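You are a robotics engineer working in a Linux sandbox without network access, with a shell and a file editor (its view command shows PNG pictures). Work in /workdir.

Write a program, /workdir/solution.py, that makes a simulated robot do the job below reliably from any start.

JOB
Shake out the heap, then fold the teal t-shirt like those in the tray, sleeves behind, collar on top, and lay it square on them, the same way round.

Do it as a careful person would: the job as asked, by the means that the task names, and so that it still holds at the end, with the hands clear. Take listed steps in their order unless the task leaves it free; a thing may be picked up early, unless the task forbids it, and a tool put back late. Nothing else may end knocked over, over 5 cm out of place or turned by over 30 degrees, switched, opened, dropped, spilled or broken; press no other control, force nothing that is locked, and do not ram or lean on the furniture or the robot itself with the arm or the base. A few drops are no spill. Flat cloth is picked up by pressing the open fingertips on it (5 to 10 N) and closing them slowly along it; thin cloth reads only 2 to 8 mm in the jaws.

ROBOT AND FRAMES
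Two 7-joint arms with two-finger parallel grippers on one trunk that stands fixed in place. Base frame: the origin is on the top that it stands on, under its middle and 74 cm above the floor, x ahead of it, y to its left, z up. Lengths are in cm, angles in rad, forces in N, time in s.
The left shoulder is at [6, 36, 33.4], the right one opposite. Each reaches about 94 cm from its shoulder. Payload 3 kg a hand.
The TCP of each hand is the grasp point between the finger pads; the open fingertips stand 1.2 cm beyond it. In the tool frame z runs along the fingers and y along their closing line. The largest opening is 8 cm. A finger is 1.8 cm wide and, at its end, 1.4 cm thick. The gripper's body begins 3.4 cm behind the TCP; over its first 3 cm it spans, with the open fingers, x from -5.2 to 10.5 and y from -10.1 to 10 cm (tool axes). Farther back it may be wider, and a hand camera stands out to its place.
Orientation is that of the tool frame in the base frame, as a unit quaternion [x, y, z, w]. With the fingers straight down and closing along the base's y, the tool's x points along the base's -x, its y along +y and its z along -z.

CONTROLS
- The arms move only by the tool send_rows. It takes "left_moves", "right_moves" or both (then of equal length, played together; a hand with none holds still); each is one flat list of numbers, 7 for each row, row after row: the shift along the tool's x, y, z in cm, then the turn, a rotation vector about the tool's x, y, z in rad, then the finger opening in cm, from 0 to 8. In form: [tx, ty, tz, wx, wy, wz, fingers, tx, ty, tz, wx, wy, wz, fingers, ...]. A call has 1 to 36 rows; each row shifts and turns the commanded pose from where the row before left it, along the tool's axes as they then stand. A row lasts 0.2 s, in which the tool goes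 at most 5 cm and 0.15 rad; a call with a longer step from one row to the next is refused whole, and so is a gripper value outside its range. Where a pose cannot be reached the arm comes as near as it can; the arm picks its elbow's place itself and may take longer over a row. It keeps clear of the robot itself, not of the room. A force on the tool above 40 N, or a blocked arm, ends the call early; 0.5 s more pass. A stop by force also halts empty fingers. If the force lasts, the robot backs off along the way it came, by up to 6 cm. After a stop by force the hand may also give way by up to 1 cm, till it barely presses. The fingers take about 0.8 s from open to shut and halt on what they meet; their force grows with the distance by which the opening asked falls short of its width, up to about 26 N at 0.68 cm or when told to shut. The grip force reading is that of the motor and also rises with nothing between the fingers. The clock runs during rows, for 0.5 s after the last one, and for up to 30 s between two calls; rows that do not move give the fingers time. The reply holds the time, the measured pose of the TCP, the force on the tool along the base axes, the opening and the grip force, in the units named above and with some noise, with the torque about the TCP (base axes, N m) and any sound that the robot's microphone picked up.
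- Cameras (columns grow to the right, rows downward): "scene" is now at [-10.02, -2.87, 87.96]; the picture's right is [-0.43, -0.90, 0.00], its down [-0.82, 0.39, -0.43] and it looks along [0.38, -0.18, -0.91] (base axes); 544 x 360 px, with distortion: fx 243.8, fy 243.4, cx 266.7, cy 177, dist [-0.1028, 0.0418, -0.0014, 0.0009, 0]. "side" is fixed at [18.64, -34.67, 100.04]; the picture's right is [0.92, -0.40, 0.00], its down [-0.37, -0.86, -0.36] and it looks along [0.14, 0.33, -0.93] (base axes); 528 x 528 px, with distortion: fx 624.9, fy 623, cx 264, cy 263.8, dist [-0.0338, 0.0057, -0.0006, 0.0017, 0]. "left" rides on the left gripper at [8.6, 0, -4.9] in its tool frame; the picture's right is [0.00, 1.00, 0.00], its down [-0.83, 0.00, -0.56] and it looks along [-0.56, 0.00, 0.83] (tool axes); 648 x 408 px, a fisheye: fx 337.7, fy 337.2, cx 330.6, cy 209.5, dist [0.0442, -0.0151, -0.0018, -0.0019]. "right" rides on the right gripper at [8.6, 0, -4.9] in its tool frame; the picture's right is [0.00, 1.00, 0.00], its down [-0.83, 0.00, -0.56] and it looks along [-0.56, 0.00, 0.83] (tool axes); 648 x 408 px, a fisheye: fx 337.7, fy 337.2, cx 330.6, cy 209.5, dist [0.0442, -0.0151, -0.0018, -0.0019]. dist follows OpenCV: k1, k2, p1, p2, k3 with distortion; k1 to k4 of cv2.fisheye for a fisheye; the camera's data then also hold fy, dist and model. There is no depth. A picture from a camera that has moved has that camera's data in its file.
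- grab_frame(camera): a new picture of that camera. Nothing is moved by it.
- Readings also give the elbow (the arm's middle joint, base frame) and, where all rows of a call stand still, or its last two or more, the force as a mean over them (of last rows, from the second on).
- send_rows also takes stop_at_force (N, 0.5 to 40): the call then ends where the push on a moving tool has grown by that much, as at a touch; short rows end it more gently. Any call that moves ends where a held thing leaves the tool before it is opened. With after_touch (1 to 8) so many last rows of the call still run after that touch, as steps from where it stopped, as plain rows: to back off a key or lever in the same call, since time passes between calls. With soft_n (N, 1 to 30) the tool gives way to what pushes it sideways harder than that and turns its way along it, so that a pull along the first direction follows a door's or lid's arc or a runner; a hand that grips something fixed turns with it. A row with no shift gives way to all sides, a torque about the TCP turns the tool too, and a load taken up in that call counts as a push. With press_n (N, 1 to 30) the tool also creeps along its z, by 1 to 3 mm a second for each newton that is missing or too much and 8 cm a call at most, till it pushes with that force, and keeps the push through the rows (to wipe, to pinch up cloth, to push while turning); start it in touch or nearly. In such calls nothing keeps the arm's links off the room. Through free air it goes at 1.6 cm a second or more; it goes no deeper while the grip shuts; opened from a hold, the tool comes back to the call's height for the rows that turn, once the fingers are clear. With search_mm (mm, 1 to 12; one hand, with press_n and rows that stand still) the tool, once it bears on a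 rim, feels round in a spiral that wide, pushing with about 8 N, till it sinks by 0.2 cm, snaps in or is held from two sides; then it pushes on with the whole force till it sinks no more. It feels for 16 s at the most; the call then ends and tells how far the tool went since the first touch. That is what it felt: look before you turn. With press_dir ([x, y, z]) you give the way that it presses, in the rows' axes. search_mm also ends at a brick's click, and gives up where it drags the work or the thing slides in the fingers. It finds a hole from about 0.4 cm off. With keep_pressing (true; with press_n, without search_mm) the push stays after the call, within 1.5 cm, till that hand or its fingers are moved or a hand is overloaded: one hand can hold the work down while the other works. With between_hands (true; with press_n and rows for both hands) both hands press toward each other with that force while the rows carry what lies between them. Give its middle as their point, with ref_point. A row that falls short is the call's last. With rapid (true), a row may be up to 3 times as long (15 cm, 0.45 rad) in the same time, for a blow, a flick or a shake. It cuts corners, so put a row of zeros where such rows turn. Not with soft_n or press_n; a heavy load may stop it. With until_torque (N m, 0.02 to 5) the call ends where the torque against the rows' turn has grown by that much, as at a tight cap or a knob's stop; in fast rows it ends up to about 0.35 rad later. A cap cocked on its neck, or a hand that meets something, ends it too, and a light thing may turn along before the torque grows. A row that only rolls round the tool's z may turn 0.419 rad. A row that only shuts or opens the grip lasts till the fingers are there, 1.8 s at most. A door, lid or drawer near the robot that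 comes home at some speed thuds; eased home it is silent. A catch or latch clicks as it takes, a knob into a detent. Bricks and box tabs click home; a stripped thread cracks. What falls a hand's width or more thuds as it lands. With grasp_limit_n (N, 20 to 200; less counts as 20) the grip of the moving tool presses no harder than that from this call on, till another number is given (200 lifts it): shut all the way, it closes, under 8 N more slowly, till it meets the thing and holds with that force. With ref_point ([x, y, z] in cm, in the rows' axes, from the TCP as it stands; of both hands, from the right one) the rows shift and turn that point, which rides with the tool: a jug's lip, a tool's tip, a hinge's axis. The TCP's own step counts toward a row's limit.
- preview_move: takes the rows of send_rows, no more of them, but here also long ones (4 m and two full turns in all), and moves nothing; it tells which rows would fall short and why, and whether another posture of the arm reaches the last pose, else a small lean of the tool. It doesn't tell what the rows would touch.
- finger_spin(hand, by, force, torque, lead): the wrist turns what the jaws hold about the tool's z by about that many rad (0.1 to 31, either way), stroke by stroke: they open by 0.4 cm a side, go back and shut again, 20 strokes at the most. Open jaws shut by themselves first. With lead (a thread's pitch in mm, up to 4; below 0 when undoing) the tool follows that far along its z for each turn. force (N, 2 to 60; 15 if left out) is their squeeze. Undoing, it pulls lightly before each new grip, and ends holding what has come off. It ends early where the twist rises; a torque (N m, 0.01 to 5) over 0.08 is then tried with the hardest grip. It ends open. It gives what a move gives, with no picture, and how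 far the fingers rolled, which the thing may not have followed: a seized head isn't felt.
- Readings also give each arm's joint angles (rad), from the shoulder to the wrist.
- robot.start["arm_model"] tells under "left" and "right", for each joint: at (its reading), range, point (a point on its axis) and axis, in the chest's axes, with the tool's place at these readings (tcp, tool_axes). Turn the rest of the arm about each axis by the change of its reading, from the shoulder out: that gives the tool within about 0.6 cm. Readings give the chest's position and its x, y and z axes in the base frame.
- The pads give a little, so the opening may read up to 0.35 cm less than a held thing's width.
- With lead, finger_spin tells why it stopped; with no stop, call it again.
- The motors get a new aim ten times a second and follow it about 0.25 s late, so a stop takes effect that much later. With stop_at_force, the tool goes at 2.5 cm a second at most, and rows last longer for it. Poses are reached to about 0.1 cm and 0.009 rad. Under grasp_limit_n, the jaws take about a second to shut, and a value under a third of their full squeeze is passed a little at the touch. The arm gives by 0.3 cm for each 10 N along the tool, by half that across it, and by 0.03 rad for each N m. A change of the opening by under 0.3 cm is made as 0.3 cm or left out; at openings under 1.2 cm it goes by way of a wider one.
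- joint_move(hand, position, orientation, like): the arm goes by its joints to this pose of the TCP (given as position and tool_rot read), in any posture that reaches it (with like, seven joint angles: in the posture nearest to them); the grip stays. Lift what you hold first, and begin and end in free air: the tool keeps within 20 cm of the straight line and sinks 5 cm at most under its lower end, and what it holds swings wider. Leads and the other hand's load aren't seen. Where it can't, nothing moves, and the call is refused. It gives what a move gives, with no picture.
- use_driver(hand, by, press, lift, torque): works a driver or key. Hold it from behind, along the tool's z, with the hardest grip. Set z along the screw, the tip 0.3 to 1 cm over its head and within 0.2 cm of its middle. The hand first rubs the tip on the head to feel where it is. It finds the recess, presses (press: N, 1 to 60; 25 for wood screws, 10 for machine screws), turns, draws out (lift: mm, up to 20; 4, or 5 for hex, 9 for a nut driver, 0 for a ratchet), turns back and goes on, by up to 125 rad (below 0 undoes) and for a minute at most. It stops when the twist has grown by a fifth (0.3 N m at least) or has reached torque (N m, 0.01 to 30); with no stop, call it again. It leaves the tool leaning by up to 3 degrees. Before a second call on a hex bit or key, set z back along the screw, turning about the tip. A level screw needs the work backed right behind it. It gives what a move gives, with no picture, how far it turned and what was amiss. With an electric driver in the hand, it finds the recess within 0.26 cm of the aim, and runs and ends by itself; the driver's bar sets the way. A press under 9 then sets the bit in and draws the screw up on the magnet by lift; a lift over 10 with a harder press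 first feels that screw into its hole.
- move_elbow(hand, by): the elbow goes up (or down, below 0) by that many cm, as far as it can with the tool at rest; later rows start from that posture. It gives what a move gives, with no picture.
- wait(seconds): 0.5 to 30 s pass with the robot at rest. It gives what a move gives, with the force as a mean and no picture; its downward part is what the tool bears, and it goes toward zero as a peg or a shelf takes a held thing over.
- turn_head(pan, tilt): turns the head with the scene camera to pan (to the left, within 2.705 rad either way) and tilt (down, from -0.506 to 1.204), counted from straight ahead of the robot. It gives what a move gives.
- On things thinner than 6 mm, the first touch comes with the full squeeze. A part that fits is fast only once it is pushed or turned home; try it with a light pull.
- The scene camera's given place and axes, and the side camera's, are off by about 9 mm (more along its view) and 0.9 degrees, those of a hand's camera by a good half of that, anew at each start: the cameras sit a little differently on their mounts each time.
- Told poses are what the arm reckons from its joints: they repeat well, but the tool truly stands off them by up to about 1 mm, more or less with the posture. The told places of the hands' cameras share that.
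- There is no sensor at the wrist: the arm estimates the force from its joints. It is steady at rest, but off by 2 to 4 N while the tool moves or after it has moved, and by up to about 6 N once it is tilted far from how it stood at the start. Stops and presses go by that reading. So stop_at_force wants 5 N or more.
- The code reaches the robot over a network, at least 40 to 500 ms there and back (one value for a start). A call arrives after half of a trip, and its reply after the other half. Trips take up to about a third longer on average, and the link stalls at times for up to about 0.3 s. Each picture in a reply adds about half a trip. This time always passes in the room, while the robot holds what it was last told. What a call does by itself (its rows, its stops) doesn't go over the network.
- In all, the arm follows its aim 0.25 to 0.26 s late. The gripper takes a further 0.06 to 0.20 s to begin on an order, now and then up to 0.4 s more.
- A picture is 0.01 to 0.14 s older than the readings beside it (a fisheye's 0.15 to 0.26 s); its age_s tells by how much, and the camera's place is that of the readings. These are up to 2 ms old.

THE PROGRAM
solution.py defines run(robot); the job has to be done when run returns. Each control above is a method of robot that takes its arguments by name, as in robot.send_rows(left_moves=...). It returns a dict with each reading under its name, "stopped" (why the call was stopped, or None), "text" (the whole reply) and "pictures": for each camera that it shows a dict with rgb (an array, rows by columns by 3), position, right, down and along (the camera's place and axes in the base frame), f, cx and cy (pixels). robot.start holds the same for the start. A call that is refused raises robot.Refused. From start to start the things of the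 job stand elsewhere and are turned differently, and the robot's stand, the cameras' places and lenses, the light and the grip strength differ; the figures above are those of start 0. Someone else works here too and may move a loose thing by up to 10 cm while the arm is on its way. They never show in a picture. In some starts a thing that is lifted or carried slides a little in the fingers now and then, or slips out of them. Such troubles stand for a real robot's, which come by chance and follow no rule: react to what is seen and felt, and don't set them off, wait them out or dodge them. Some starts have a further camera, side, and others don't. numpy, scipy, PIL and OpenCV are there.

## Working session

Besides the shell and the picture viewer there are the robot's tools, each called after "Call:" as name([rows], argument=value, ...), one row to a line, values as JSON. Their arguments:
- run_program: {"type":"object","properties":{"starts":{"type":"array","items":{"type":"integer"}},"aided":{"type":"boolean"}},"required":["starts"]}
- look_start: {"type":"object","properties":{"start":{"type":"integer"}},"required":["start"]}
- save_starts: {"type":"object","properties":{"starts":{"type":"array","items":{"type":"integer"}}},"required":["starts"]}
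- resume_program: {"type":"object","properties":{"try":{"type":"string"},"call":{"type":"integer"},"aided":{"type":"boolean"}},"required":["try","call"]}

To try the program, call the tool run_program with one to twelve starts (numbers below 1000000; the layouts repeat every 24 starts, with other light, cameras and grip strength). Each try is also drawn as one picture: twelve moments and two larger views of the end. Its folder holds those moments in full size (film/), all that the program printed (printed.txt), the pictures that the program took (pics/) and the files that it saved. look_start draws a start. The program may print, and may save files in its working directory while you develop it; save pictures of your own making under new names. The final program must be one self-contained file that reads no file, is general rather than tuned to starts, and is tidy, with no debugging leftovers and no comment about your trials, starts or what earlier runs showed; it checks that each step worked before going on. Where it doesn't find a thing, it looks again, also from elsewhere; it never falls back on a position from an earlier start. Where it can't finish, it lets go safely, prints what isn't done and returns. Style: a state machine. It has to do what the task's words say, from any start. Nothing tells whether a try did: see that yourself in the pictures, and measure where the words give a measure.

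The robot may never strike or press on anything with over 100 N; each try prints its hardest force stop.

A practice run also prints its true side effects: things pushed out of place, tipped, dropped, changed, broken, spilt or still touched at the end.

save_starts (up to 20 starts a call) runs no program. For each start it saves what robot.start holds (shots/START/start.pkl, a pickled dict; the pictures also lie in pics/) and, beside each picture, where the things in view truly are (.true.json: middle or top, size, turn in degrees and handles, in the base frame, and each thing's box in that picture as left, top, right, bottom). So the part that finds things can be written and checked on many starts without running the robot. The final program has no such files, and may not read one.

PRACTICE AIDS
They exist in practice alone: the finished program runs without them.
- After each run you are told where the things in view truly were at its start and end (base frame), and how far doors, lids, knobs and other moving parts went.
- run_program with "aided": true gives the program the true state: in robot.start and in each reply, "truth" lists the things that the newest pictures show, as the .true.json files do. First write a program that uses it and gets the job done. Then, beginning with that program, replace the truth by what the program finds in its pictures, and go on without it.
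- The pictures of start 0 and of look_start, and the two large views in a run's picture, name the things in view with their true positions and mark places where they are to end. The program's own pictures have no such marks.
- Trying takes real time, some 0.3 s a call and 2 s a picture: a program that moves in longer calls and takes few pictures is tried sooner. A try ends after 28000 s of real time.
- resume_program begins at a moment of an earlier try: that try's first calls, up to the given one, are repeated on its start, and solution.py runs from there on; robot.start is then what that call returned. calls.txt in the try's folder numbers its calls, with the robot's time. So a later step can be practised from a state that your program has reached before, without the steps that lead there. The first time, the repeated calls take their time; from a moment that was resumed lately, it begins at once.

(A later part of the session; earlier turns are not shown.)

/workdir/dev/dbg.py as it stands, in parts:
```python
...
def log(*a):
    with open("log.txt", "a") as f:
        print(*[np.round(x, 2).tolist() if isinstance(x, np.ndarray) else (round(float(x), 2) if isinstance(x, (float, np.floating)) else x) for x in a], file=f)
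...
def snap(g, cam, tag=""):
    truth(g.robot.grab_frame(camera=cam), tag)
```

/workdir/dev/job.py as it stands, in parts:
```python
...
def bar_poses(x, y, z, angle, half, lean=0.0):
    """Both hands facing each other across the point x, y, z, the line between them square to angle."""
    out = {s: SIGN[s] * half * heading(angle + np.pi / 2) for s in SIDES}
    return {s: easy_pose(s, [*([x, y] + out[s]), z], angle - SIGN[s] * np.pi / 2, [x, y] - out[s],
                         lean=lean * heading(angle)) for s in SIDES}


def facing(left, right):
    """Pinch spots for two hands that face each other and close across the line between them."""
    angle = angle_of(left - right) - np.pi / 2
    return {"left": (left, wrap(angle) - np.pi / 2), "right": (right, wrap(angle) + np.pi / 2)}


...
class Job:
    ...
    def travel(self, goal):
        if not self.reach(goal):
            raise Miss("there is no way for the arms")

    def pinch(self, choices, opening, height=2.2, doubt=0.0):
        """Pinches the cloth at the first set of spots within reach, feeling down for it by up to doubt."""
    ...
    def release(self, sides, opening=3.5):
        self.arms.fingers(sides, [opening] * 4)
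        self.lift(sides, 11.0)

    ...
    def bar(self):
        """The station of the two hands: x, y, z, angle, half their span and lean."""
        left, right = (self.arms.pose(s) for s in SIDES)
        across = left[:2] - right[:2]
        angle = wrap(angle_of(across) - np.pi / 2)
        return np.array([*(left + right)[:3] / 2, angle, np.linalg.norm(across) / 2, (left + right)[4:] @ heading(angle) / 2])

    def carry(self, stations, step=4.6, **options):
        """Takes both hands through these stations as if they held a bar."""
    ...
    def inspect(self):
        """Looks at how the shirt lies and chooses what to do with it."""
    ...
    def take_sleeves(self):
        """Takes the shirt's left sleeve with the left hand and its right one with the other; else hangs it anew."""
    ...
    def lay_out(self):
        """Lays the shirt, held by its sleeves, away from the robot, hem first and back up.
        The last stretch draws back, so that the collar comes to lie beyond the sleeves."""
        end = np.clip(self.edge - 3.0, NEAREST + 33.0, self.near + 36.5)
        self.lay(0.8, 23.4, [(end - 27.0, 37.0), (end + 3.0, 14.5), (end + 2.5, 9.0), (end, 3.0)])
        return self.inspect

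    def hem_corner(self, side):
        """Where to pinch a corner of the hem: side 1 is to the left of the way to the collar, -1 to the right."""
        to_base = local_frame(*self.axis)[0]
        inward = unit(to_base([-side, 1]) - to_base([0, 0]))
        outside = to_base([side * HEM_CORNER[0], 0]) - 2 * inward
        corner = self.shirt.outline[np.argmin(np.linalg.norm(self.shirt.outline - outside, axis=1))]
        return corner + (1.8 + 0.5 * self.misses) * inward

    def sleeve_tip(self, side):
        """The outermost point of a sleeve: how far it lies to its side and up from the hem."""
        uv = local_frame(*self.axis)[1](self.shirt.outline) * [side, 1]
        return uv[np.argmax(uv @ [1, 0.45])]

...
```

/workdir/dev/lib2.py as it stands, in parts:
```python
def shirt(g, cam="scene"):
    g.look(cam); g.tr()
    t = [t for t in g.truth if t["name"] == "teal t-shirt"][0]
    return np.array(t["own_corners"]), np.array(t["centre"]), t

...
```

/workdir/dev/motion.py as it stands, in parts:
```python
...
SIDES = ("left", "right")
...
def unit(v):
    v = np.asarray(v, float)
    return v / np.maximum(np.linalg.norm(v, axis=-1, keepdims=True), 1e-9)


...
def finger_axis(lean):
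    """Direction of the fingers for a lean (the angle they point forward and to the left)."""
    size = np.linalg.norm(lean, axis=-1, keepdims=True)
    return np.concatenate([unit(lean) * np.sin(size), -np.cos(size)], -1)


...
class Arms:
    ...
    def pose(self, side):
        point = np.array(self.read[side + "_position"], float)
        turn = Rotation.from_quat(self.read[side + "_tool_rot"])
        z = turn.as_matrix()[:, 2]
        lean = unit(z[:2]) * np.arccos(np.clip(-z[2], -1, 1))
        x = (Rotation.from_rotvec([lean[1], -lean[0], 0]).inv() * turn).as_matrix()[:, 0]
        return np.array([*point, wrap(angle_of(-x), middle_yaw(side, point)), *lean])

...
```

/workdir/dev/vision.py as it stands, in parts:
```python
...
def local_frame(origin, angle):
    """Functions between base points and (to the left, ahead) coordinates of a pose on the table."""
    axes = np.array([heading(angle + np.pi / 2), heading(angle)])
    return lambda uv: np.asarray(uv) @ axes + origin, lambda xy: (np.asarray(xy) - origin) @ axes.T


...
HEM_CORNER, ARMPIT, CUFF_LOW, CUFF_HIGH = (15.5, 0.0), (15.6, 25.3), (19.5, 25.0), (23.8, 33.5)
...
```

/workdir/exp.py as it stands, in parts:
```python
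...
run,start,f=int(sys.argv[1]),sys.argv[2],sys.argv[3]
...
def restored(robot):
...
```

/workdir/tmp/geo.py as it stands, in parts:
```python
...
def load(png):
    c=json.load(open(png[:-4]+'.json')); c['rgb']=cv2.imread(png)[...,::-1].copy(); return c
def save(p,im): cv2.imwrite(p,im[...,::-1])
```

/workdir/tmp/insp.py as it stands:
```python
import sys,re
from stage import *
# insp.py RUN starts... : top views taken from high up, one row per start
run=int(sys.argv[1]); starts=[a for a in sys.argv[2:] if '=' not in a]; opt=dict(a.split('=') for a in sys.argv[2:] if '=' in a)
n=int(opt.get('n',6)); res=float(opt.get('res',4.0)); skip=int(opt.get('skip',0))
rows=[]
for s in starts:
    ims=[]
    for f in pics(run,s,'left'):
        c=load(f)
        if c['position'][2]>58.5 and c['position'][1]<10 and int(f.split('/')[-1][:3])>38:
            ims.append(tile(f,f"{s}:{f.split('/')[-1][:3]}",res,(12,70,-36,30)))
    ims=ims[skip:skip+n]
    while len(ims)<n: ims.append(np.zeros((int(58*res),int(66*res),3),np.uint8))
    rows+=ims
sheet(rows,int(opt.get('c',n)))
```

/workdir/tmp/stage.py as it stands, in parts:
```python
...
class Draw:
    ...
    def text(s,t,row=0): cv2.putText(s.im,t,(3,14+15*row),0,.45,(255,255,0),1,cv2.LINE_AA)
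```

View /workdir/tmp/o.png

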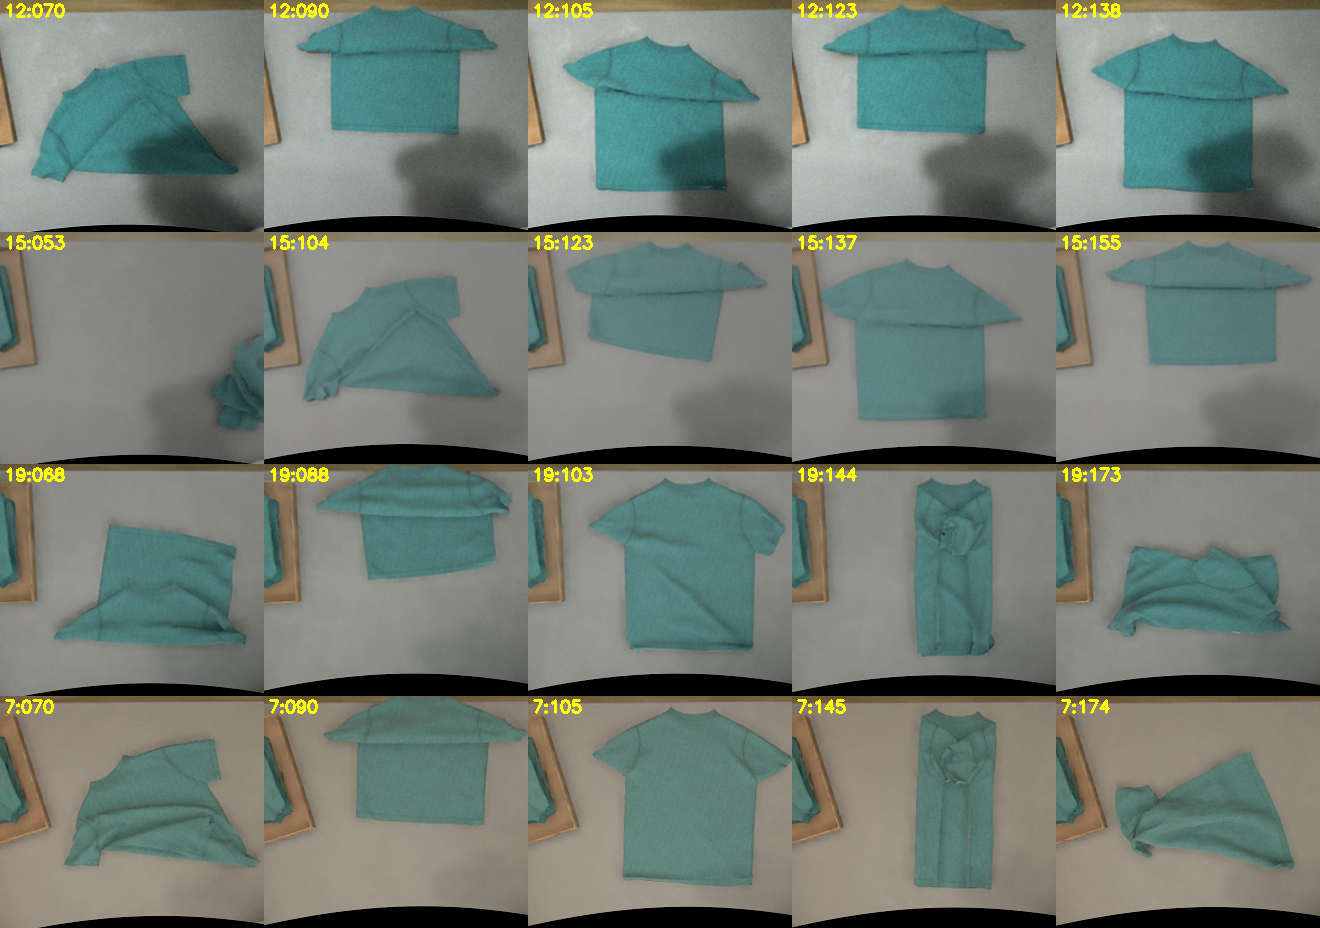

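```bash
cd /workdir && grep -n "" runs/035_start12/calls.txt | sed -n 52,70p; cat > ex/h2.py <<'E'
def run(robot):
    job = restored(robot); A = job.arms
    job.inspect()
    for top in (29.0, 32.0, 27.0):
        slack = np.clip(CUFF_HIGH[1] - np.mean([job.sleeve_tip(s)[1] for s in (1, -1)]), 0, 14)
        job.pinch([facing(job.hem_corner(1), job.hem_corner(-1))], 3.5)
        x, y, _, angle, half, _ = job.bar()
        ahead, line = top - 3.5 - slack, job.shirt.middle[1]
        track = [(x + ahead, top), (job.near + 11.0, 12.0), (job.near + 4.0, 3.0), (job.near + 2.0, 2.8)]
        job.carry([(x + 0.5 * ahead, y, 12.0, angle, half, 0)] + [(x, line, z, 0, half, 0) for x, z in track[:1]], 3.5, rest=1)
        snap(A, "left", f"top {top}")
        job.carry([(x, line, z, 0, half, 0) for x, z in track[1:]], 3.5, rest=1)
        job.release(SIDES, 3.5)
        log("next", top, job.inspect().__name__)
        if top == 27.0: break
        job.take_sleeves(); job.lay_out(); job.inspect()
E
python3 exp.py 35 12 ex/h2.py
```

```text
52:52 94.5 s joint_move
53:53 98.6 s joint_move
54:54 99.9 s wait
55:55 100.2 s grab_frame
56:56 104.5 s joint_move
57:57 106.8 s joint_move
58:58 107.1 s preview_move
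59:59 108.7 s send_rows
60:60 111.7 s send_rows
61:61 115.7 s send_rows
62:62 118.3 s send_rows
63:63 121.1 s send_rows
64:64 124.9 s send_rows
65:65 126.6 s send_rows
66:66 127.9 s send_rows
67:67 130.0 s joint_move
68:68 133.9 s joint_move
69:69 135.2 s wait
70:70 135.5 s grab_frame
```

Call:
resume_program(try="035_start12", call=69, aided=true)

```text
start 12: the program ran to its end; ended at 303 s after 74 calls; force stops 0; side effects: none; picture: runs/040_start12/film.png
truly, at the start (base frame, cm): teal t-shirt middle [23.7, -21.4, 3.2], its own corners (two of the hem, then the upper outer ends) [[31.4, -19.3, 0.1], [24.4, -21.6, 0.1], [16.9, -12.7, 0.1], [30.6, -27.8, 0.1]], the middle of its top edge [15.0, -20.8, 0.5], 21% lying open
truly, at the end (base frame, cm): teal t-shirt middle [43.7, -2.5, 0.5], its own corners (two of the hem, then the upper outer ends) [[21.8, -19.0, 0.2], [21.8, 13.0, 1.0], [54.1, 20.9, 0.1], [51.5, -26.6, 0.1]], the middle of its top edge [63.1, -3.1, 0.2], 93% lying open
```

```bash
cd /workdir && grep -v "^\[" runs/040_start12/log.txt | cut -c1-260; cd tmp; python3 insp.py 40 12 n=6 c=3 res=6
```

```text
  TRUTH  {'centre': [55.5, -2.8, 0.7], 'top_z': 2.8, 'own_corners': [[36.7, -18.4, 0.2], [38.2, 13.4, 0.6], [59.4, 20.3, 1.2], [59.4, -27.6, 0.8]], 'neck': [68.1, -2.8, 0.2], 'lies_open': 0.7}
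inspect area 1023.72 cut False hem [37.23, -2.34] -1.69 0.37 motif 0.0 edge 67.8
tips [[24.85, 21.07], [25.09, 22.32]]
  TRUTH top 29.0 {'centre': [54.7, -2.4, 8.6], 'top_z': 28.9, 'own_corners': [[52.5, -18.8, 27.2], [52.7, 12.3, 28.1], [58.0, 20.4, 0.9], [54.6, -26.1, 0.1]], 'neck': [66.9, -2.9, 0.2], 'lies_open': 0.4}
  TRUTH  {'centre': [45.0, -3.0, 0.4], 'top_z': 1.9, 'own_corners': [[21.8, -18.9, 0.5], [23.1, 12.5, 1.2], [55.7, 20.1, 1.2], [54.6, -27.6, 0.1]], 'neck': [65.0, -3.3, 0.2], 'lies_open': 0.97}
inspect area 1449.36 cut False hem [22.53, -2.53] -1.87 0.41 motif 0.0 edge 67.6
tips [[25.11, 31.79], [23.95, 32.22]]
neck 0.84 41.26 0.56
next 29.0 fold_left
  TRUTH  {'centre': [55.2, -3.3, 0.7], 'top_z': 2.9, 'own_corners': [[37.1, -19.5, 0.2], [37.9, 12.2, 0.5], [58.9, 20.6, 1.5], [59.2, -27.8, 0.1]], 'neck': [67.2, -3.1, 0.2], 'lies_open': 0.68}
inspect area 995.68 cut False hem [37.24, -3.36] -0.74 0.4 motif 0.0 edge 67.6
tips [[25.92, 20.98], [24.39, 21.57]]
  TRUTH top 32.0 {'centre': [56.5, -2.6, 11.0], 'top_z': 32.2, 'own_corners': [[55.1, -19.2, 30.3], [55.2, 12.3, 30.7], [57.1, 20.6, 0.5], [56.2, -26.9, 0.1]], 'neck': [66.7, -2.6, 0.2], 'lies_open': 0.34}
  TRUTH  {'centre': [44.3, -2.7, 0.3], 'top_z': 1.9, 'own_corners': [[21.8, -19.4, 0.4], [22.3, 12.5, 0.9], [54.6, 21.2, 0.1], [55.5, -27.2, 0.1]], 'neck': [64.4, -2.4, 0.2], 'lies_open': 0.99}
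inspect area 1468.24 cut False hem [21.82, -2.93] -0.53 0.46 motif 0.0 edge 67.6
tips [[25.57, 31.62], [24.04, 33.24]]
neck 1.25 41.31 0.55
next 32.0 fold_left
  TRUTH  {'centre': [53.8, -3.1, 0.8], 'top_z': 3.5, 'own_corners': [[36.2, -19.1, 0.2], [37.1, 12.7, 0.2], [58.6, 20.6, 0.7], [58.5, -27.7, 0.8]], 'neck': [64.6, -3.0, 0.2], 'lies_open': 0.65}
inspect area 949.48 cut False hem [36.35, -2.98] -0.49 0.41 motif 0.0 edge 67.6
tips [[25.25, 21.23], [25.11, 21.9]]
  TRUTH top 27.0 {'centre': [52.3, -2.4, 8.2], 'top_z': 27.3, 'own_corners': [[49.6, -18.9, 25.4], [49.2, 12.9, 26.2], [54.3, 20.1, 0.2], [51.4, -25.8, 0.1]], 'neck': [63.1, -3.1, 0.2], 'lies_open': 0.36}
  TRUTH  {'centre': [43.7, -2.5, 0.5], 'top_z': 2.7, 'own_corners': [[21.8, -19.0, 0.2], [21.8, 13.0, 1.0], [54.1, 20.9, 0.1], [51.5, -26.6, 0.1]], 'neck': [63.1, -3.1, 0.2], 'lies_open': 0.93}
inspect area 1396.56 cut False hem [21.71, -2.4] -1.07 0.53 motif 0.0 edge 67.6
tips [[25.05, 31.31], [24.02, 30.29]]
neck 0.79 40.07 0.69
next 27.0 fold_left
```

View /workdir/tmp/o.png

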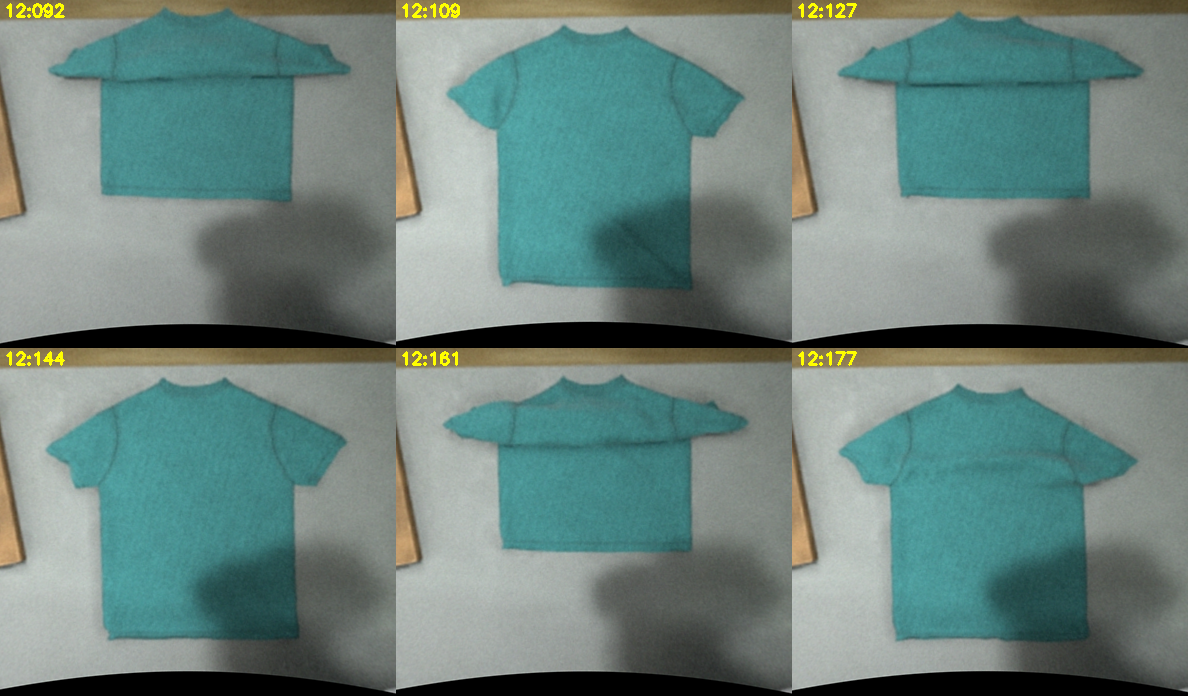

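```bash
cd /workdir && tail -12 runs/035_start12/log.txt | cut -c1-900; for s in 0 1 3 5 7 12 13 15 19 20 21 23; do echo $s $(grep "^pile" runs/035_start$s/log.txt | tail -1 | cut -c1-50); done; ls runs/035_start12/film; python3 - <<'E'
import json,glob
for s in range(24):
    f=glob.glob(f'shots/{s}/pics/*scene*.true.json')+glob.glob(f'shots/{s}/pics/*left*.true.json')+glob.glob(f'shots/{s}/pics/*side*.true.json')
    out={}
    for x in f:
        d=json.load(open(x))
        for t in (d if isinstance(d,list) else d.get('things',[])):
            out[t['name']]=t
    print(s,{k:(v.get('centre') or v.get('middle') or v.get('top')) for k,v in out.items()})
E
```

```text
measure [20.99, -3.81] 0.04 width 18.15 length 43.77 out 0.6
[pinched] t=414.0 real=1526 L [22.93, 3.27, 1.67, -1.54, -0.0, -0.0] gap=0.38 F=[-0.8, -0.7, 6.1] R [23.58, -10.67, 1.68, 1.6, 0.0, 0.01] gap=0.86 F=[-0.4, -0.2, 7.1]
[landed] t=420.3 real=1555 L [59.9, 5.13, 4.0, -1.53, -0.3, 0.0] gap=0.35 F=[0.0, -0.8, -0.8] R [60.43, -9.22, 3.92, 1.62, -0.29, -0.01] gap=0.58 F=[-1.9, 0.5, 0.7]
[STATE stack] t=423.5 real=1569 L [59.88, 5.19, 15.0, -1.53, -0.3, 0.0] gap=3.46 F=[0.3, -0.6, 1.7] R [60.43, -9.21, 14.91, 1.62, -0.3, -0.01] gap=3.49 F=[-1.3, 0.4, -1.1]
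  TRUTH  {'centre': [52.6, -2.8, 1.3], 'top_z': 4.0, 'own_corners': [[65.0, -4.6, 0.2], [61.7, 1.0, 0.7], [54.1, -7.0, 0.7], [52.9, -1.4, 2.3]], 'neck': [63.0, -4.1, 0.2], 'lies_open': 0.27}
pile [48.01, 41.58] 11.94 [17.52, 21.61] 365.76 [2.9, 0.46]
  TRUTH  {'centre': [52.6, -2.8, 1.3], 'top_z': 4.0, 'own_corners': [[65.0, -4.6, 0.2], [61.7, 1.0, 0.7], [54.1, -7.0, 0.7], [52.9, -1.4, 2.3]], 'neck': [63.0, -4.1, 0.2], 'lies_open': 0.27}
measure [42.66, -3.08] 0.01 width 19.19 length 22.41 out 0.55
[pinched] t=447.0 real=1607 L [44.72, 4.4, 2.08, -1.57, 0.0, -0.01] gap=0.74 F=[-0.9, -0.5, 6.5] R [44.85, -10.6, 2.12, 1.58, 0.01, 0.0] gap=0.7 F=[0.7, 2.1, 8.2]
SHORT stopped in row 17 (left hand): the arm was blocked (upper arm on something outside); the commanded pose is now the measured one [] [([33.98, 44.79, 29.96, -1.37, -0.28, -0.05], [-5.69, 60.61, 51.4], [-2.269, 1.117, 2.162, 2.618, -0.684, 1.672, -0.937]), ([35.87, 30.31, 30.38, 1.77, -0.22, -0.02], [21.19, -13.3, 51.31], [0.864, 0.752, 0.391, 1.063, -0.072, 1.471, -0.586])]
SETBACK stopped in row 17 (left hand): the arm was blocked (upper arm on something outside); the commanded pose is now the measured one
[STATE withdraw] t=456.7 real=1661 L [33.98, 44.79, 29.96, -1.37, -0.28, -0.05] gap=0.74 F=[0.5, 0.0, 0.5] R [35.87, 30.31, 30.38, 1.77, -0.22, -0.02] gap=0.7 F=[-1.3, 0.6, 1.0]
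0 pile [40.89, 39.76] -12.84 [17.69, 21.68] 371.08 [
1 pile [44.52, 39.13] 14.49 [17.65, 21.69] 369.48 [2
3 pile [42.62, 38.44] -12.22 [17.69, 21.66] 370.04 [
5 pile [41.25, 39.71] 3.82 [17.67, 21.73] 370.68 [2.
7 pile [47.43, 33.83] 19.15 [18.0, 22.06] 383.64 [2.
12 pile [48.01, 41.58] 11.94 [17.52, 21.61] 365.76 [2
13 pile [45.98, 39.98] 3.26 [18.05, 22.21] 388.0 [3.0
15 pile [50.67, 36.33] 9.29 [17.62, 21.69] 369.24 [2.
19 pile [50.28, 33.93] 4.3 [18.0, 22.09] 382.96 [2.91
20 pile [38.79, 40.64] 5.77 [17.64, 21.71] 369.36 [2.
21 pile [42.12, 39.38] -6.36 [17.71, 21.73] 371.08 [2
23 pile [43.0, 40.12] 13.95 [17.59, 21.64] 367.68 [2.
00_0s.png
01_25s.png
02_47s.png
03_73s.png
04_105s.png
05_134s.png
06_162s.png
07_202s.png
08_255s.png
09_319s.png
10_397s.png
11_472s.png
0 {'teal t-shirt': [24.9, -18.8, 3.2]}
1 {'teal t-shirt': [21.2, -19.4, 3.2]}
2 {'teal t-shirt': [33.4, -32.6, 3.2]}
3 {'teal t-shirt': [23.1, -18.0, 3.2]}
4 {'teal t-shirt': [35.5, -21.8, 3.2]}
5 {'teal t-shirt': [27.4, -26.2, 3.2]}
6 {'teal t-shirt': [33.2, -32.2, 3.2]}
7 {'teal t-shirt': [30.0, -22.2, 3.2]}
8 {'teal t-shirt': [26.6, -29.3, 3.2]}
9 {'teal t-shirt': [29.6, -26.5, 3.2]}
10 {'teal t-shirt': [29.0, -28.7, 3.2]}
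11 {'teal t-shirt': [28.3, -22.7, 3.2]}
12 {'teal t-shirt': [23.7, -21.4, 3.2]}
13 {'teal t-shirt': [31.6, -21.0, 3.2]}
14 {'teal t-shirt': [32.4, -32.2, 3.2]}
15 {'teal t-shirt': [30.5, -32.7, 3.2]}
16 {'teal t-shirt': [26.0, -34.4, 3.2]}
17 {'teal t-shirt': [35.2, -27.6, 3.2]}
18 {'teal t-shirt': [23.6, -25.2, 3.2]}
19 {'teal t-shirt': [25.7, -31.2, 3.2]}
20 {'teal t-shirt': [24.4, -27.0, 3.2]}
21 {'teal t-shirt': [20.7, -18.4, 3.2]}
22 {'teal t-shirt': [34.1, -31.0, 3.2]}
23 {'teal t-shirt': [30.9, -22.4, 3.2]}
```

```bash
cd /workdir && cat > ex/e1.py <<'E'
def run(robot):
    job = restored(robot); A = job.arms
    global strain
    base = strain
    log(robot.start["arm_model"]["left"])
    for want in (6.5, 11.0):
      def strain(side, point, leans, other=None):
        total = base(side, point, leans)
        if other is not None:
            apart = point[:2] - np.asarray(other[:2])
            total = total + np.maximum(want - np.linalg.norm(apart) / 2 + 26.0 * (finger_axis(leans)[:, :2] @ unit(apart)), 0)
        return total
      for pm, ang in (((48, 41.6), 12), ((39, 41), 14)):
        log("want", want, "pile", pm, ang)
        job.travel(bar_poses(44.8, -3, 14, 0, 7.5))
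        def el(tag):
            r = A.read
            log(tag, *[f"{s[0]} {np.round(A.pose(s), 2).tolist()} E={r[s+'_elbow']} J={r[s+'_joint angles']}" for s in SIDES[:1]], r["right_elbow"])
            return r["left_elbow"][0] < -7 or r["left_elbow"][1] > 52
        el("start")
        job.carry([(56.7, -3, 25, 0, 7.5, 0), (56.7, -3, 31, 0, 7.5, 0)], 3.5); el("up")
        a = job.bar()
        b = np.array([*local_frame(np.array(pm, float), np.radians(ang))[0]([0, -14.5]), 30.4, np.radians(ang), 7.5, -0.3])
        for t in (0.3, 0.5, 0.65, 0.8, 0.9, 1.0):
            job.carry([a + t * (b - a)], 3.5)
            if el(t): break
        job.carry([a + [0, 20, 0, 0, 0, 0]], 3.5)
E
python3 exp.py 35 12 ex/e1.py
```

```text
(no output)
```

Call:
run_program(starts=[12], aided=true)

```text
start 12: the program ran to its end; ended at 71 s after 29 calls; force stops 0; side effects: none; picture: runs/041_start12/film.png
truly, at the start (base frame, cm): teal t-shirt middle [23.7, -21.4, 3.2], its own corners (two of the hem, then the upper outer ends) [[31.4, -19.3, 0.1], [24.4, -21.6, 0.1], [16.9, -12.7, 0.1], [30.6, -27.8, 0.1]], the middle of its top edge [15.0, -20.8, 0.5], 21% lying open
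truly, at the end (base frame, cm): teal t-shirt middle [23.7, -21.4, 3.2], its own corners (two of the hem, then the upper outer ends) [[31.4, -19.3, 0.1], [24.4, -21.6, 0.1], [16.9, -12.7, 0.1], [30.6, -27.8, 0.1]], the middle of its top edge [15.0, -20.8, 0.5], 21% lying open; folded teal t-shirt middle [47.8, 41.5, 3.5], turned 102.0 degrees; folded teal t-shirt middle [46.8, 40.3, 1.4], turned 99.0 degrees; t-shirt tray middle [47.4, 41.0, 1.2], turned 100.0 degrees
```

```bash
cd /workdir && cat runs/041_start12/log.txt | cut -c1-1500
```

```text
{'at': [0.63547, 0.33249, 0.07784, 1.68354, -0.02775, 1.12678, 0.71977], 'range': [[-2.86234, 2.86234], [-1.72788, 1.72788], [-2.86234, 2.86234], [0.10472, 3.03687], [-2.86234, 2.86234], [-0.57596, 3.12414], [-3.64774, 2.07694]], 'point': [[6.0, 36.0, 0.0], [6.0, 36.0, 0.0], [14.3, 29.88, 29.87], [20.18, 24.75, 27.19], [49.03, -0.31, 18.14], [49.03, -0.31, 18.14], [55.64, -6.12, 7.44]], 'axis': [[0.0, 0.0, -1.0], [0.5936, 0.8048, 0.0], [-0.2626, 0.1937, -0.9453], [0.6509, 0.7587, -0.0254], [-0.6782, 0.5962, 0.4296], [0.6601, 0.7512, -0.0004], [0.0003, 0.0003, 1.0]], 'slides': [False, False, False, False, False, False, False], 'tcp': [55.64, -6.13, -2.56], 'tool_axes': [[-1.0, 0.0012, 0.0003], [0.0012, 1.0, -0.0003], [-0.0003, -0.0003, -1.0]]}
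want 6.5 pile (48, 41.6) 12
start l [44.76, 4.56, 13.97, -1.57, 0.0, -0.0] E=[16.87, 27.52, 62.98] J=[0.637, 0.183, 0.044, 2.405, -0.01, 0.55, -0.881] [15.59, -29.7, 64.0]
up l [56.79, 4.45, 30.98, -1.57, -0.0, 0.0] E=[19.29, 31.69, 62.9] J=[-0.044, 0.211, 0.641, 1.904, -0.145, 1.077, -0.915] [15.5, -31.21, 64.31]
0.3 l [49.46, 16.85, 30.88, -1.51, -0.1, -0.0] E=[15.2, 45.9, 63.11] J=[-1.428, 0.449, 1.923, 2.258, -0.398, 1.169, -0.784] [16.61, -27.69, 63.1]
0.5 l [44.54, 25.23, 30.69, -1.47, -0.14, 0.01] E=[10.0, 53.6, 60.61] J=[-1.747, 0.682, 2.119, 2.442, -0.522, 1.288, -0.75] [17.79, -24.5, 61.59]
want 6.5 pile (39, 41) 14
start l [44.8, 4.53, 14.0, -1.57, -0.0, 0.0] E=[16.91, 27.39, 63.01] J=[0.649, 0.183, 0.03, 2.4, -0.007, 0.56, -0.887] [15.7, -29.91, 64.01]
up l [56.66, 4.55, 31.1, -1.57, 0.0, -0.0] E=[18.57, 31.21, 63.22] J=[0.042, 0.185, 0.545, 1.92, -0.112, 1.061, -0.941] [15.58, -31.2, 64.32]
0.3 l [46.48, 16.59, 30.86, -1.49, -0.09, 0.0] E=[14.32, 48.2, 62.51] J=[-1.499, 0.529, 2.03, 2.34, -0.452, 1.182, -0.681] [14.89, -28.8, 64.0]
0.5 l [39.84, 24.66, 30.82, -1.45, -0.15, -0.0] E=[7.91, 56.59, 58.68] J=[-1.803, 0.815, 2.215, 2.555, -0.546, 1.339, -0.63] [15.52, -26.28, 63.08]
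want 11.0 pile (48, 41.6) 12
start l [44.79, 4.49, 14.04, -1.57, -0.0, -0.15] E=[16.9, 28.27, 63.21] J=[0.538, 0.166, 0.134, 2.459, 0.23, 0.436, -1.105] [15.59, -30.51, 64.09]
up l [56.6, 4.54, 31.07, -1.57, -0.0, -0.15] E=[16.7, 30.2, 63.7] J=[0.447, 0.126, 0.08, 1.986, 0.147, 0.962, -1.124] [14.92, -32.1, 64.59]
0.3 l [49.33, 16.95, 30.81, -1.51, -0.09, -0.16] E=[8.47, 35.1, 65.99] J=[0.356, -0.175, 0.0, 2.33, 0.208, 1.03, -1.26] [15.99, -29.29, 63.8]
0.5 l [44.47, 25.28, 30.69, -1.47, -0.11, -0.14] E=[2.29, 38.2, 65.8] J=[0.319, -0.384, -0.108, 2.529, 0.141, 1.07, -1.318] [17.5, -26.7, 62.52]
0.65 l [40.77, 31.45, 30.61, -1.44, -0.1, -0.15] E=[-2.81, 39.69, 64.61] J=[0.241, -0.546, -0.176, 2.658, 0.077, 1.105, -1.381] [20.89, -23.39, 59.59]
0.8 l [37.09, 37.61, 30.55, -1.4, -0.25, -0.2] E=[-3.79, 39.98, 64.31] J=[0.162, -0.565, -0.288, 2.639, 0.028, 1.312, -1.471] [21.3, -20.2, 57.61]
0.9 l [34.81, 41.86, 30.47, -1.38, -0.25, -0.2] E=[-5.81, 39.89, 63.6] J=[0.093, -0.623, -0.344, 2.669, -0.047, 1.353, -1.529] [21.39, -17.99, 55.8]
1.0 l [32.21, 45.9, 30.36, -1.36, -0.24, -0.21] E=[-7.9, 39.51, 62.7] J=[0.016, -0.681, -0.407, 2.695, -0.12, 1.384, -1.588] [22.0, -14.48, 52.1]
want 11.0 pile (39, 41) 14
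start l [44.87, 4.52, 13.98, -1.57, -0.0, -0.15] E=[16.71, 28.02, 63.19] J=[0.597, 0.168, 0.077, 2.456, 0.244, 0.442, -1.114] [15.8, -30.81, 64.1]
up l [56.55, 4.53, 31.08, -1.58, 0.0, -0.15] E=[16.39, 29.99, 63.79] J=[0.503, 0.122, 0.023, 1.993, 0.155, 0.955, -1.136] [15.11, -32.2, 64.52]
0.3 l [46.53, 16.49, 30.85, -1.49, -0.1, -0.15] E=[6.5, 36.19, 66.1] J=[0.431, -0.244, -0.042, 2.4, 0.195, 1.031, -1.201] [14.2, -30.21, 64.5]
0.5 l [39.8, 24.72, 30.69, -1.44, -0.1, -0.15] E=[-2.31, 40.01, 64.72] J=[0.353, -0.538, -0.103, 2.658, 0.138, 1.08, -1.25] [15.0, -28.11, 63.8]
0.65 l [34.84, 30.76, 30.67, -1.41, -0.19, -0.2] E=[-7.2, 41.39, 62.8] J=[0.269, -0.7, -0.204, 2.749, 0.094, 1.251, -1.319] [17.42, -25.42, 62.11]
```

```bash
cd /workdir && grep -n -B4 -A3 "SHORT" runs/035_start0/log.txt | grep -v TRUTH | cut -c1-330 | head -70; grep -n -B3 -A2 "SHORT" runs/035_start20/log.txt | grep -v TRUTH | cut -c1-330 | head -30
```

```text
26-[STATE inspect] t=90.3 real=410 L [30.66, 18.36, 14.05, -1.57, -0.05, 0.0] gap=3.46 F=[0.3, -0.5, -0.2] R [30.83, -24.43, 13.96, 1.57, -0.19, -0.05] gap=3.53 F=[1.7, -1.8, 0.7]
28-inspect area 974.12 cut False hem [45.29, -18.84] 101.59 0.98 motif 0.0 edge 63.0
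29-[STATE take_corners] t=97.8 real=419 L [46.7, -3.16, 52.15, -0.0, -0.4, 0.0] gap=3.46 F=[-0.2, -0.5, 0.0] R [44.02, -48.01, 28.03, 0.6, -0.0, -0.0] gap=3.53 F=[2.5, -1.1, 1.1]
30:SHORT stopped in row 9 (left hand): the force on the tool passed its limit at 40 N (the readings are from after the stop); the commanded pose is now the measured one [] 
31-SETBACK the pinch was stopped
32-[STATE recover] t=110.2 real=445 L [27.83, 18.14, 1.27, -0.84, -0.03, 0.03] gap=0.56 F=[0.0, -0.2, -0.4] R [57.94, -14.8, 1.51, 2.31, -0.0, -0.0] gap=0.4 F=[1.2, -1.2, 1.4]
33-[STATE inspect] t=115.0 real=472 L [30.78, 18.06, 12.25, -0.84, -0.03, 0.03] gap=3.96 F=[0.3, 1.3, 0.1] R [60.92, -14.84, 12.5, 2.31, 0.0, -0.0] gap=3.99 F=[1.7, -1.6, 0.7]
--
50-tips [[24.97, 31.28], [24.1, 31.2]]
51-neck 0.77 40.71 0.48
52-[STATE fold_left] t=189.8 real=763 L [46.65, -3.14, 52.13, 0.0, -0.4, 0.0] gap=2.97 F=[-0.9, -0.5, 0.3] R [44.04, -47.99, 28.02, 0.6, -0.0, -0.0] gap=3.04 F=[2.2, 1.0, 0.6]
53-side 1 [22.87, 30.75]
54:SHORT stopped in row 4 (left hand): the force on the tool passed its limit at 40 N (the readings are from after the stop); the commanded pose is now the measured one [] 
55-SETBACK stopped in row 4 (left hand): the force on the tool passed its limit at 40 N (the readings are from after the stop); the commanded pose is now the measured one
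56-[STATE recover] t=200.0 real=777 L [51.23, 21.49, 3.54, 0.02, -0.0, 0.01] gap=3.46 F=[-1.2, -0.5, 6.0] R [22.55, 12.55, 3.28, 0.02, -0.0, -0.01] gap=3.53 F=[1.1, 0.9, 2.4]
57-[STATE inspect] t=201.7 real=781 L [51.18, 21.54, 14.63, 0.02, 0.0, 0.0] gap=3.46 F=[0.6, 0.1, -0.5] R [22.58, 12.55, 14.21, 0.02, -0.0, -0.01] gap=3.53 F=[2.9, -0.4, -0.5]
--
60-tips [[24.82, 31.63], [24.44, 30.87]]
61-neck 0.22 40.83 0.48
62-[STATE fold_left] t=210.1 real=791 L [46.66, -3.15, 52.17, 0.0, -0.4, 0.0] gap=3.46 F=[-1.9, 1.3, 0.5] R [43.98, -47.96, 27.98, 0.6, 0.0, 0.0] gap=3.53 F=[2.8, 0.8, 1.3]
63-side 1 [22.75, 30.77]
64:SHORT stopped in row 4 (left hand): the force on the tool passed its limit at 40 N (the readings are from after the stop); the commanded pose is now the measured one [] 
65-SETBACK stopped in row 4 (left hand): the force on the tool passed its limit at 40 N (the readings are from after the stop); the commanded pose is now the measured one
66-[STATE recover] t=220.3 real=804 L [51.09, 21.36, 3.56, 0.02, 0.0, 0.01] gap=3.46 F=[-1.1, -1.6, 3.4] R [22.88, 12.0, 3.25, 0.02, 0.0, -0.01] gap=3.53 F=[2.5, -0.4, 1.3]
67-[STATE inspect] t=221.8 real=806 L [51.0, 21.39, 14.65, 0.02, 0.0, 0.0] gap=3.46 F=[0.3, -1.0, -1.3] R [22.88, 11.97, 14.27, 0.02, 0.0, -0.01] gap=3.53 F=[0.1, -1.3, -0.1]
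--
71-tips [[24.67, 31.71], [24.5, 30.91]]
72-neck 0.28 40.9 0.47
73-[STATE fold_left] t=230.3 real=816 L [46.65, -3.17, 52.16, 0.0, -0.4, -0.0] gap=3.46 F=[-0.1, 0.8, -0.2] R [44.0, -48.0, 28.03, 0.6, 0.01, 0.0] gap=3.53 F=[2.2, -1.3, -1.5]
74-side 1 [22.15, 30.88]
75:SHORT stopped in row 4 (left hand): the force on the tool passed its limit at 40 N (the readings are from after the stop); the commanded pose is now the measured one [] 
76-SETBACK stopped in row 4 (left hand): the force on the tool passed its limit at 40 N (the readings are from after the stop); the commanded pose is now the measured one
77-[STATE recover] t=240.3 real=828 L [51.27, 20.75, 3.35, 0.02, -0.01, 0.0] gap=3.46 F=[1.0, 0.0, 0.5] R [23.27, 11.67, 3.23, 0.02, -0.0, -0.0] gap=3.53 F=[2.2, 0.1, 1.4]
78-[STATE inspect] t=241.8 real=830 L [51.19, 20.74, 14.43, 0.02, -0.01, 0.0] gap=3.46 F=[1.0, -0.7, -0.3] R [23.25, 11.64, 14.26, 0.02, -0.0, 0.0] gap=3.53 F=[1.3, 0.1, 0.0]
23-tail [35.78, -30.18] [0.17, 0.99]
24-[pinched] t=80.3 real=313 L [43.84, 16.07, 10.02, -1.57, -0.01, -0.0] gap=0.43 F=[1.0, 1.3, 0.5] R [36.14, -28.24, 1.49, 1.4, 0.0, 0.0] gap=0.35 F=[-0.9, 0.6, 2.2]
25-[STATE open_out] t=80.3 real=313 L [43.84, 16.07, 10.02, -1.57, -0.01, -0.0] gap=0.43 F=[1.0, 1.3, 0.5] R [36.14, -28.24, 1.49, 1.4, 0.0, 0.0] gap=0.35 F=[-0.9, 0.6, 2.2]
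26:SHORT stopped in row 1 (right hand): the force on the tool passed its limit at 40 N (the readings are from after the stop); the commanded pose is now the measured one [] 
27-SETBACK stopped in row 1 (right hand): the force on the tool passed its limit at 40 N (the readings are from after the stop); the commanded pose is now the measured one
28-[STATE recover] t=81.2 real=319 L [43.84, 16.06, 10.02, -1.57, -0.01, -0.0] gap=0.43 F=[-0.5, 0.2, 1.2] R [36.23, -28.23, 1.43, 1.4, 0.01, 0.0] gap=0.35 F=[-0.6, -1.3, 2.6]
```

```bash
cd /workdir && grep -v TRUTH runs/035_start15/log.txt | sed -n 8,22p | cut -c1-260; python3 - <<'E'
import pickle,numpy as np
from PIL import Image, ImageDraw
W=Image.new('RGB',(4*408,6*270))
for s in range(24):
    d=pickle.load(open(f'shots/{s}/start.pkl','rb'))
    print(s,d['right_position'],d['right_elbow'],d['left_position'],d['left_elbow'],np.round(d['pictures']['scene']['position'],0), d['head pan, tilt'])
    im=Image.fromarray(d['pictures']['scene']['rgb']).resize((408,270)); ImageDraw.Draw(im).text((4,4),str(s),fill='yellow')
    W.paste(im,((s%4)*408,(s//4)*270))
W.save('tmp/o.png')
E
```

```text
unsettled [-0.11, 0.05, -0.01]
[STATE shake_out] t=43.9 real=63 L [37.86, -17.95, 47.15, 0.0, -0.39, 0.0] gap=8.0 F=[-0.6, 0.9, 0.4] R [44.02, -48.01, 27.97, 0.6, -0.0, -0.0] gap=8.0 F=[0.8, -2.1, -0.8]
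refused left [23.67, -24.44, 14.2, -1.37, 0.0, -0.0] it found no way there; nothing moved
[pinched] t=52.2 real=106 L [38.34, -39.0, 1.79, -0.84, 0.2, -0.23] gap=0.32 F=[-0.3, 2.5, 6.2] R [44.01, -48.02, 27.97, 0.6, -0.0, -0.0] gap=8.0 F=[0.8, -2.1, -0.7]
[STATE hang] t=52.2 real=106 L [38.34, -39.0, 1.79, -0.84, 0.2, -0.23] gap=0.32 F=[-0.3, 2.5, 6.2] R [44.01, -48.02, 27.97, 0.6, -0.0, -0.0] gap=8.0 F=[0.8, -2.1, -0.7]
SHORT None ['left hand out of reach, approached as far as the arm can: row 3 (row 3: the arm would meet the other arm; short by 4.5 cm and 0.07 rad)'] 
SETBACK a pose was out of reach
[STATE recover] t=55.0 real=140 L [39.29, -35.29, 19.45, -0.98, 0.18, -0.2] gap=0.32 F=[-0.3, 0.6, 1.7] R [44.01, -48.01, 27.97, 0.6, -0.0, -0.0] gap=8.0 F=[0.6, -2.2, -0.5]
SHORT None ['left hand out of reach, approached as far as the arm can: row 1 (row 1: the arm would meet the other arm; short by 4.1 cm and 0.0 rad)'] 
SHORT None ['left hand out of reach, approached as far as the arm can: row 1 (row 1: the arm would meet the other arm; short by 3.7 cm and 0.0 rad)'] 
SETBACK a pose was out of reach
[STATE recover] t=58.6 real=180 L [39.29, -35.3, 19.44, -0.98, 0.18, -0.2] gap=4.03 F=[-0.3, 0.5, 1.9] R [44.01, -48.02, 27.97, 0.6, -0.0, -0.0] gap=8.0 F=[0.5, -2.1, -0.5]
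[STATE inspect] t=58.6 real=180 L [39.29, -35.3, 19.44, -0.98, 0.18, -0.2] gap=4.03 F=[-0.3, 0.5, 1.9] R [44.01, -48.02, 27.97, 0.6, -0.0, -0.0] gap=8.0 F=[0.5, -2.1, -0.5]
unsettled [0.01, 0.08, -0.05]
inspect area 374.68 cut False hem [37.62, -27.2] -128.75 2.42 motif 0.04 edge 68.0
0 [38.74, -46.88, 35.71] [-6.31, -32.11, 63.39] [59.04, -2.8, 35.07] [20.79, 25.78, 60.69] [-10.  -3.  88.] [-0.447, 1.131]
1 [41.91, -51.79, 36.92] [-1.68, -33.31, 64.98] [55.76, -5.16, 33.53] [19.49, 25.51, 61.22] [-11.  -4.  88.] [-0.6, 1.129]
2 [33.57, -48.16, 34.26] [-10.4, -29.89, 61.0] [48.52, -1.2, 35.56] [13.1, 29.89, 64.7] [-11.  -7.  90.] [-0.955, 0.906]
3 [41.12, -47.72, 35.71] [-3.9, -33.28, 64.39] [53.95, -3.55, 26.84] [19.23, 25.81, 61.51] [-10.  -3.  88.] [-0.38, 1.1]
4 [39.36, -55.61, 31.32] [-0.02, -32.19, 65.29] [55.12, -9.66, 33.74] [20.69, 23.39, 59.69] [-9. -2. 88.] [-0.29, 1.054]
5 [41.02, -52.78, 37.21] [-1.79, -32.29, 64.91] [51.99, -0.18, 26.54] [17.0, 27.69, 62.99] [-10.  -5.  89.] [-0.696, 0.983]
6 [29.01, -43.18, 36.19] [-18.8, -39.81, 54.33] [48.41, -3.27, 36.24] [13.81, 29.11, 64.41] [-10.  -5.  89.] [-0.712, 0.97]
7 [35.78, -54.72, 28.72] [-2.02, -30.11, 64.51] [54.97, -10.76, 28.39] [22.4, 23.0, 58.5] [-10.  -3.  88.] [-0.421, 1.075]
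8 [44.54, -48.74, 36.41] [-0.3, -34.0, 65.4] [55.48, -7.32, 34.38] [20.2, 24.79, 60.58] [-10.  -5.  89.] [-0.728, 0.965]
9 [42.96, -49.92, 33.79] [-0.49, -33.19, 65.29] [47.56, -9.6, 37.24] [16.1, 26.31, 62.91] [-9. -2. 88.] [-0.33, 1.096]
10 [46.4, -51.48, 33.16] [3.3, -35.01, 65.9] [55.1, -10.34, 27.44] [26.82, 27.28, 56.99] [-10.  -4.  88.] [-0.548, 1.061]
11 [36.91, -53.86, 34.86] [-4.0, -30.41, 64.02] [52.66, -7.29, 33.12] [18.32, 25.21, 61.71] [-11.  -6.  89.] [-0.829, 1.002]
12 [37.49, -43.74, 30.5] [-7.28, -32.09, 63.01] [55.63, -6.13, 30.83] [20.2, 24.71, 60.6] [-11.  -4.  88.] [-0.656, 1.157]
13 [40.09, -48.54, 37.24] [-4.73, -32.4, 64.08] [51.01, -9.69, 35.72] [18.6, 25.29, 61.61] [-10.  -4.  88.] [-0.529, 1.065]
14 [34.45, -48.01, 37.13] [-10.1, -30.31, 61.2] [54.97, -10.72, 26.63] [29.21, 28.91, 55.21] [-10.  -4.  89.] [-0.503, 1.04]
15 [43.91, -49.89, 30.96] [1.19, -34.1, 65.71] [61.07, -6.62, 29.35] [24.01, 22.89, 57.31] [-10.  -4.  89.] [-0.531, 1.045]
16 [44.57, -50.25, 31.36] [1.9, -34.28, 65.79] [66.69, -0.01, 26.89] [26.3, 24.28, 56.08] [-10.  -4.  88.] [-0.569, 1.066]
17 [39.64, -48.27, 37.26] [-5.3, -32.18, 63.81] [56.49, -4.3, 32.08] [19.92, 25.6, 61.0] [-9. -4. 89.] [-0.496, 1.021]
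18 [37.66, -51.62, 30.24] [-3.21, -31.12, 64.39] [51.1, -6.23, 34.21] [16.8, 26.41, 62.71] [-10.  -3.  88.] [-0.4, 1.136]
19 [38.5, -52.25, 36.65] [-4.18, -31.6, 64.1] [48.23, -5.23, 37.21] [14.22, 28.09, 64.01] [-10.  -3.  88.] [-0.513, 1.08]
20 [45.04, -49.84, 32.15] [1.8, -34.42, 65.79] [48.27, -4.69, 36.39] [16.19, 30.39, 63.9] [-10.  -5.  89.] [-0.724, 0.955]
21 [38.08, -43.28, 36.35] [-8.59, -33.31, 62.51] [55.48, -7.39, 33.57] [20.31, 24.6, 60.5] [-10.  -1.  88.] [-0.194, 1.178]
22 [39.36, -53.91, 31.49] [-0.99, -31.89, 65.1] [60.84, -3.76, 29.93] [23.09, 24.59, 58.8] [-9. -4. 89.] [-0.513, 1.026]
23 [40.16, -55.98, 32.26] [0.5, -32.59, 65.39] [48.41, -3.34, 26.65] [15.9, 27.4, 63.29] [-9. -2. 88.] [-0.293, 1.086]
```

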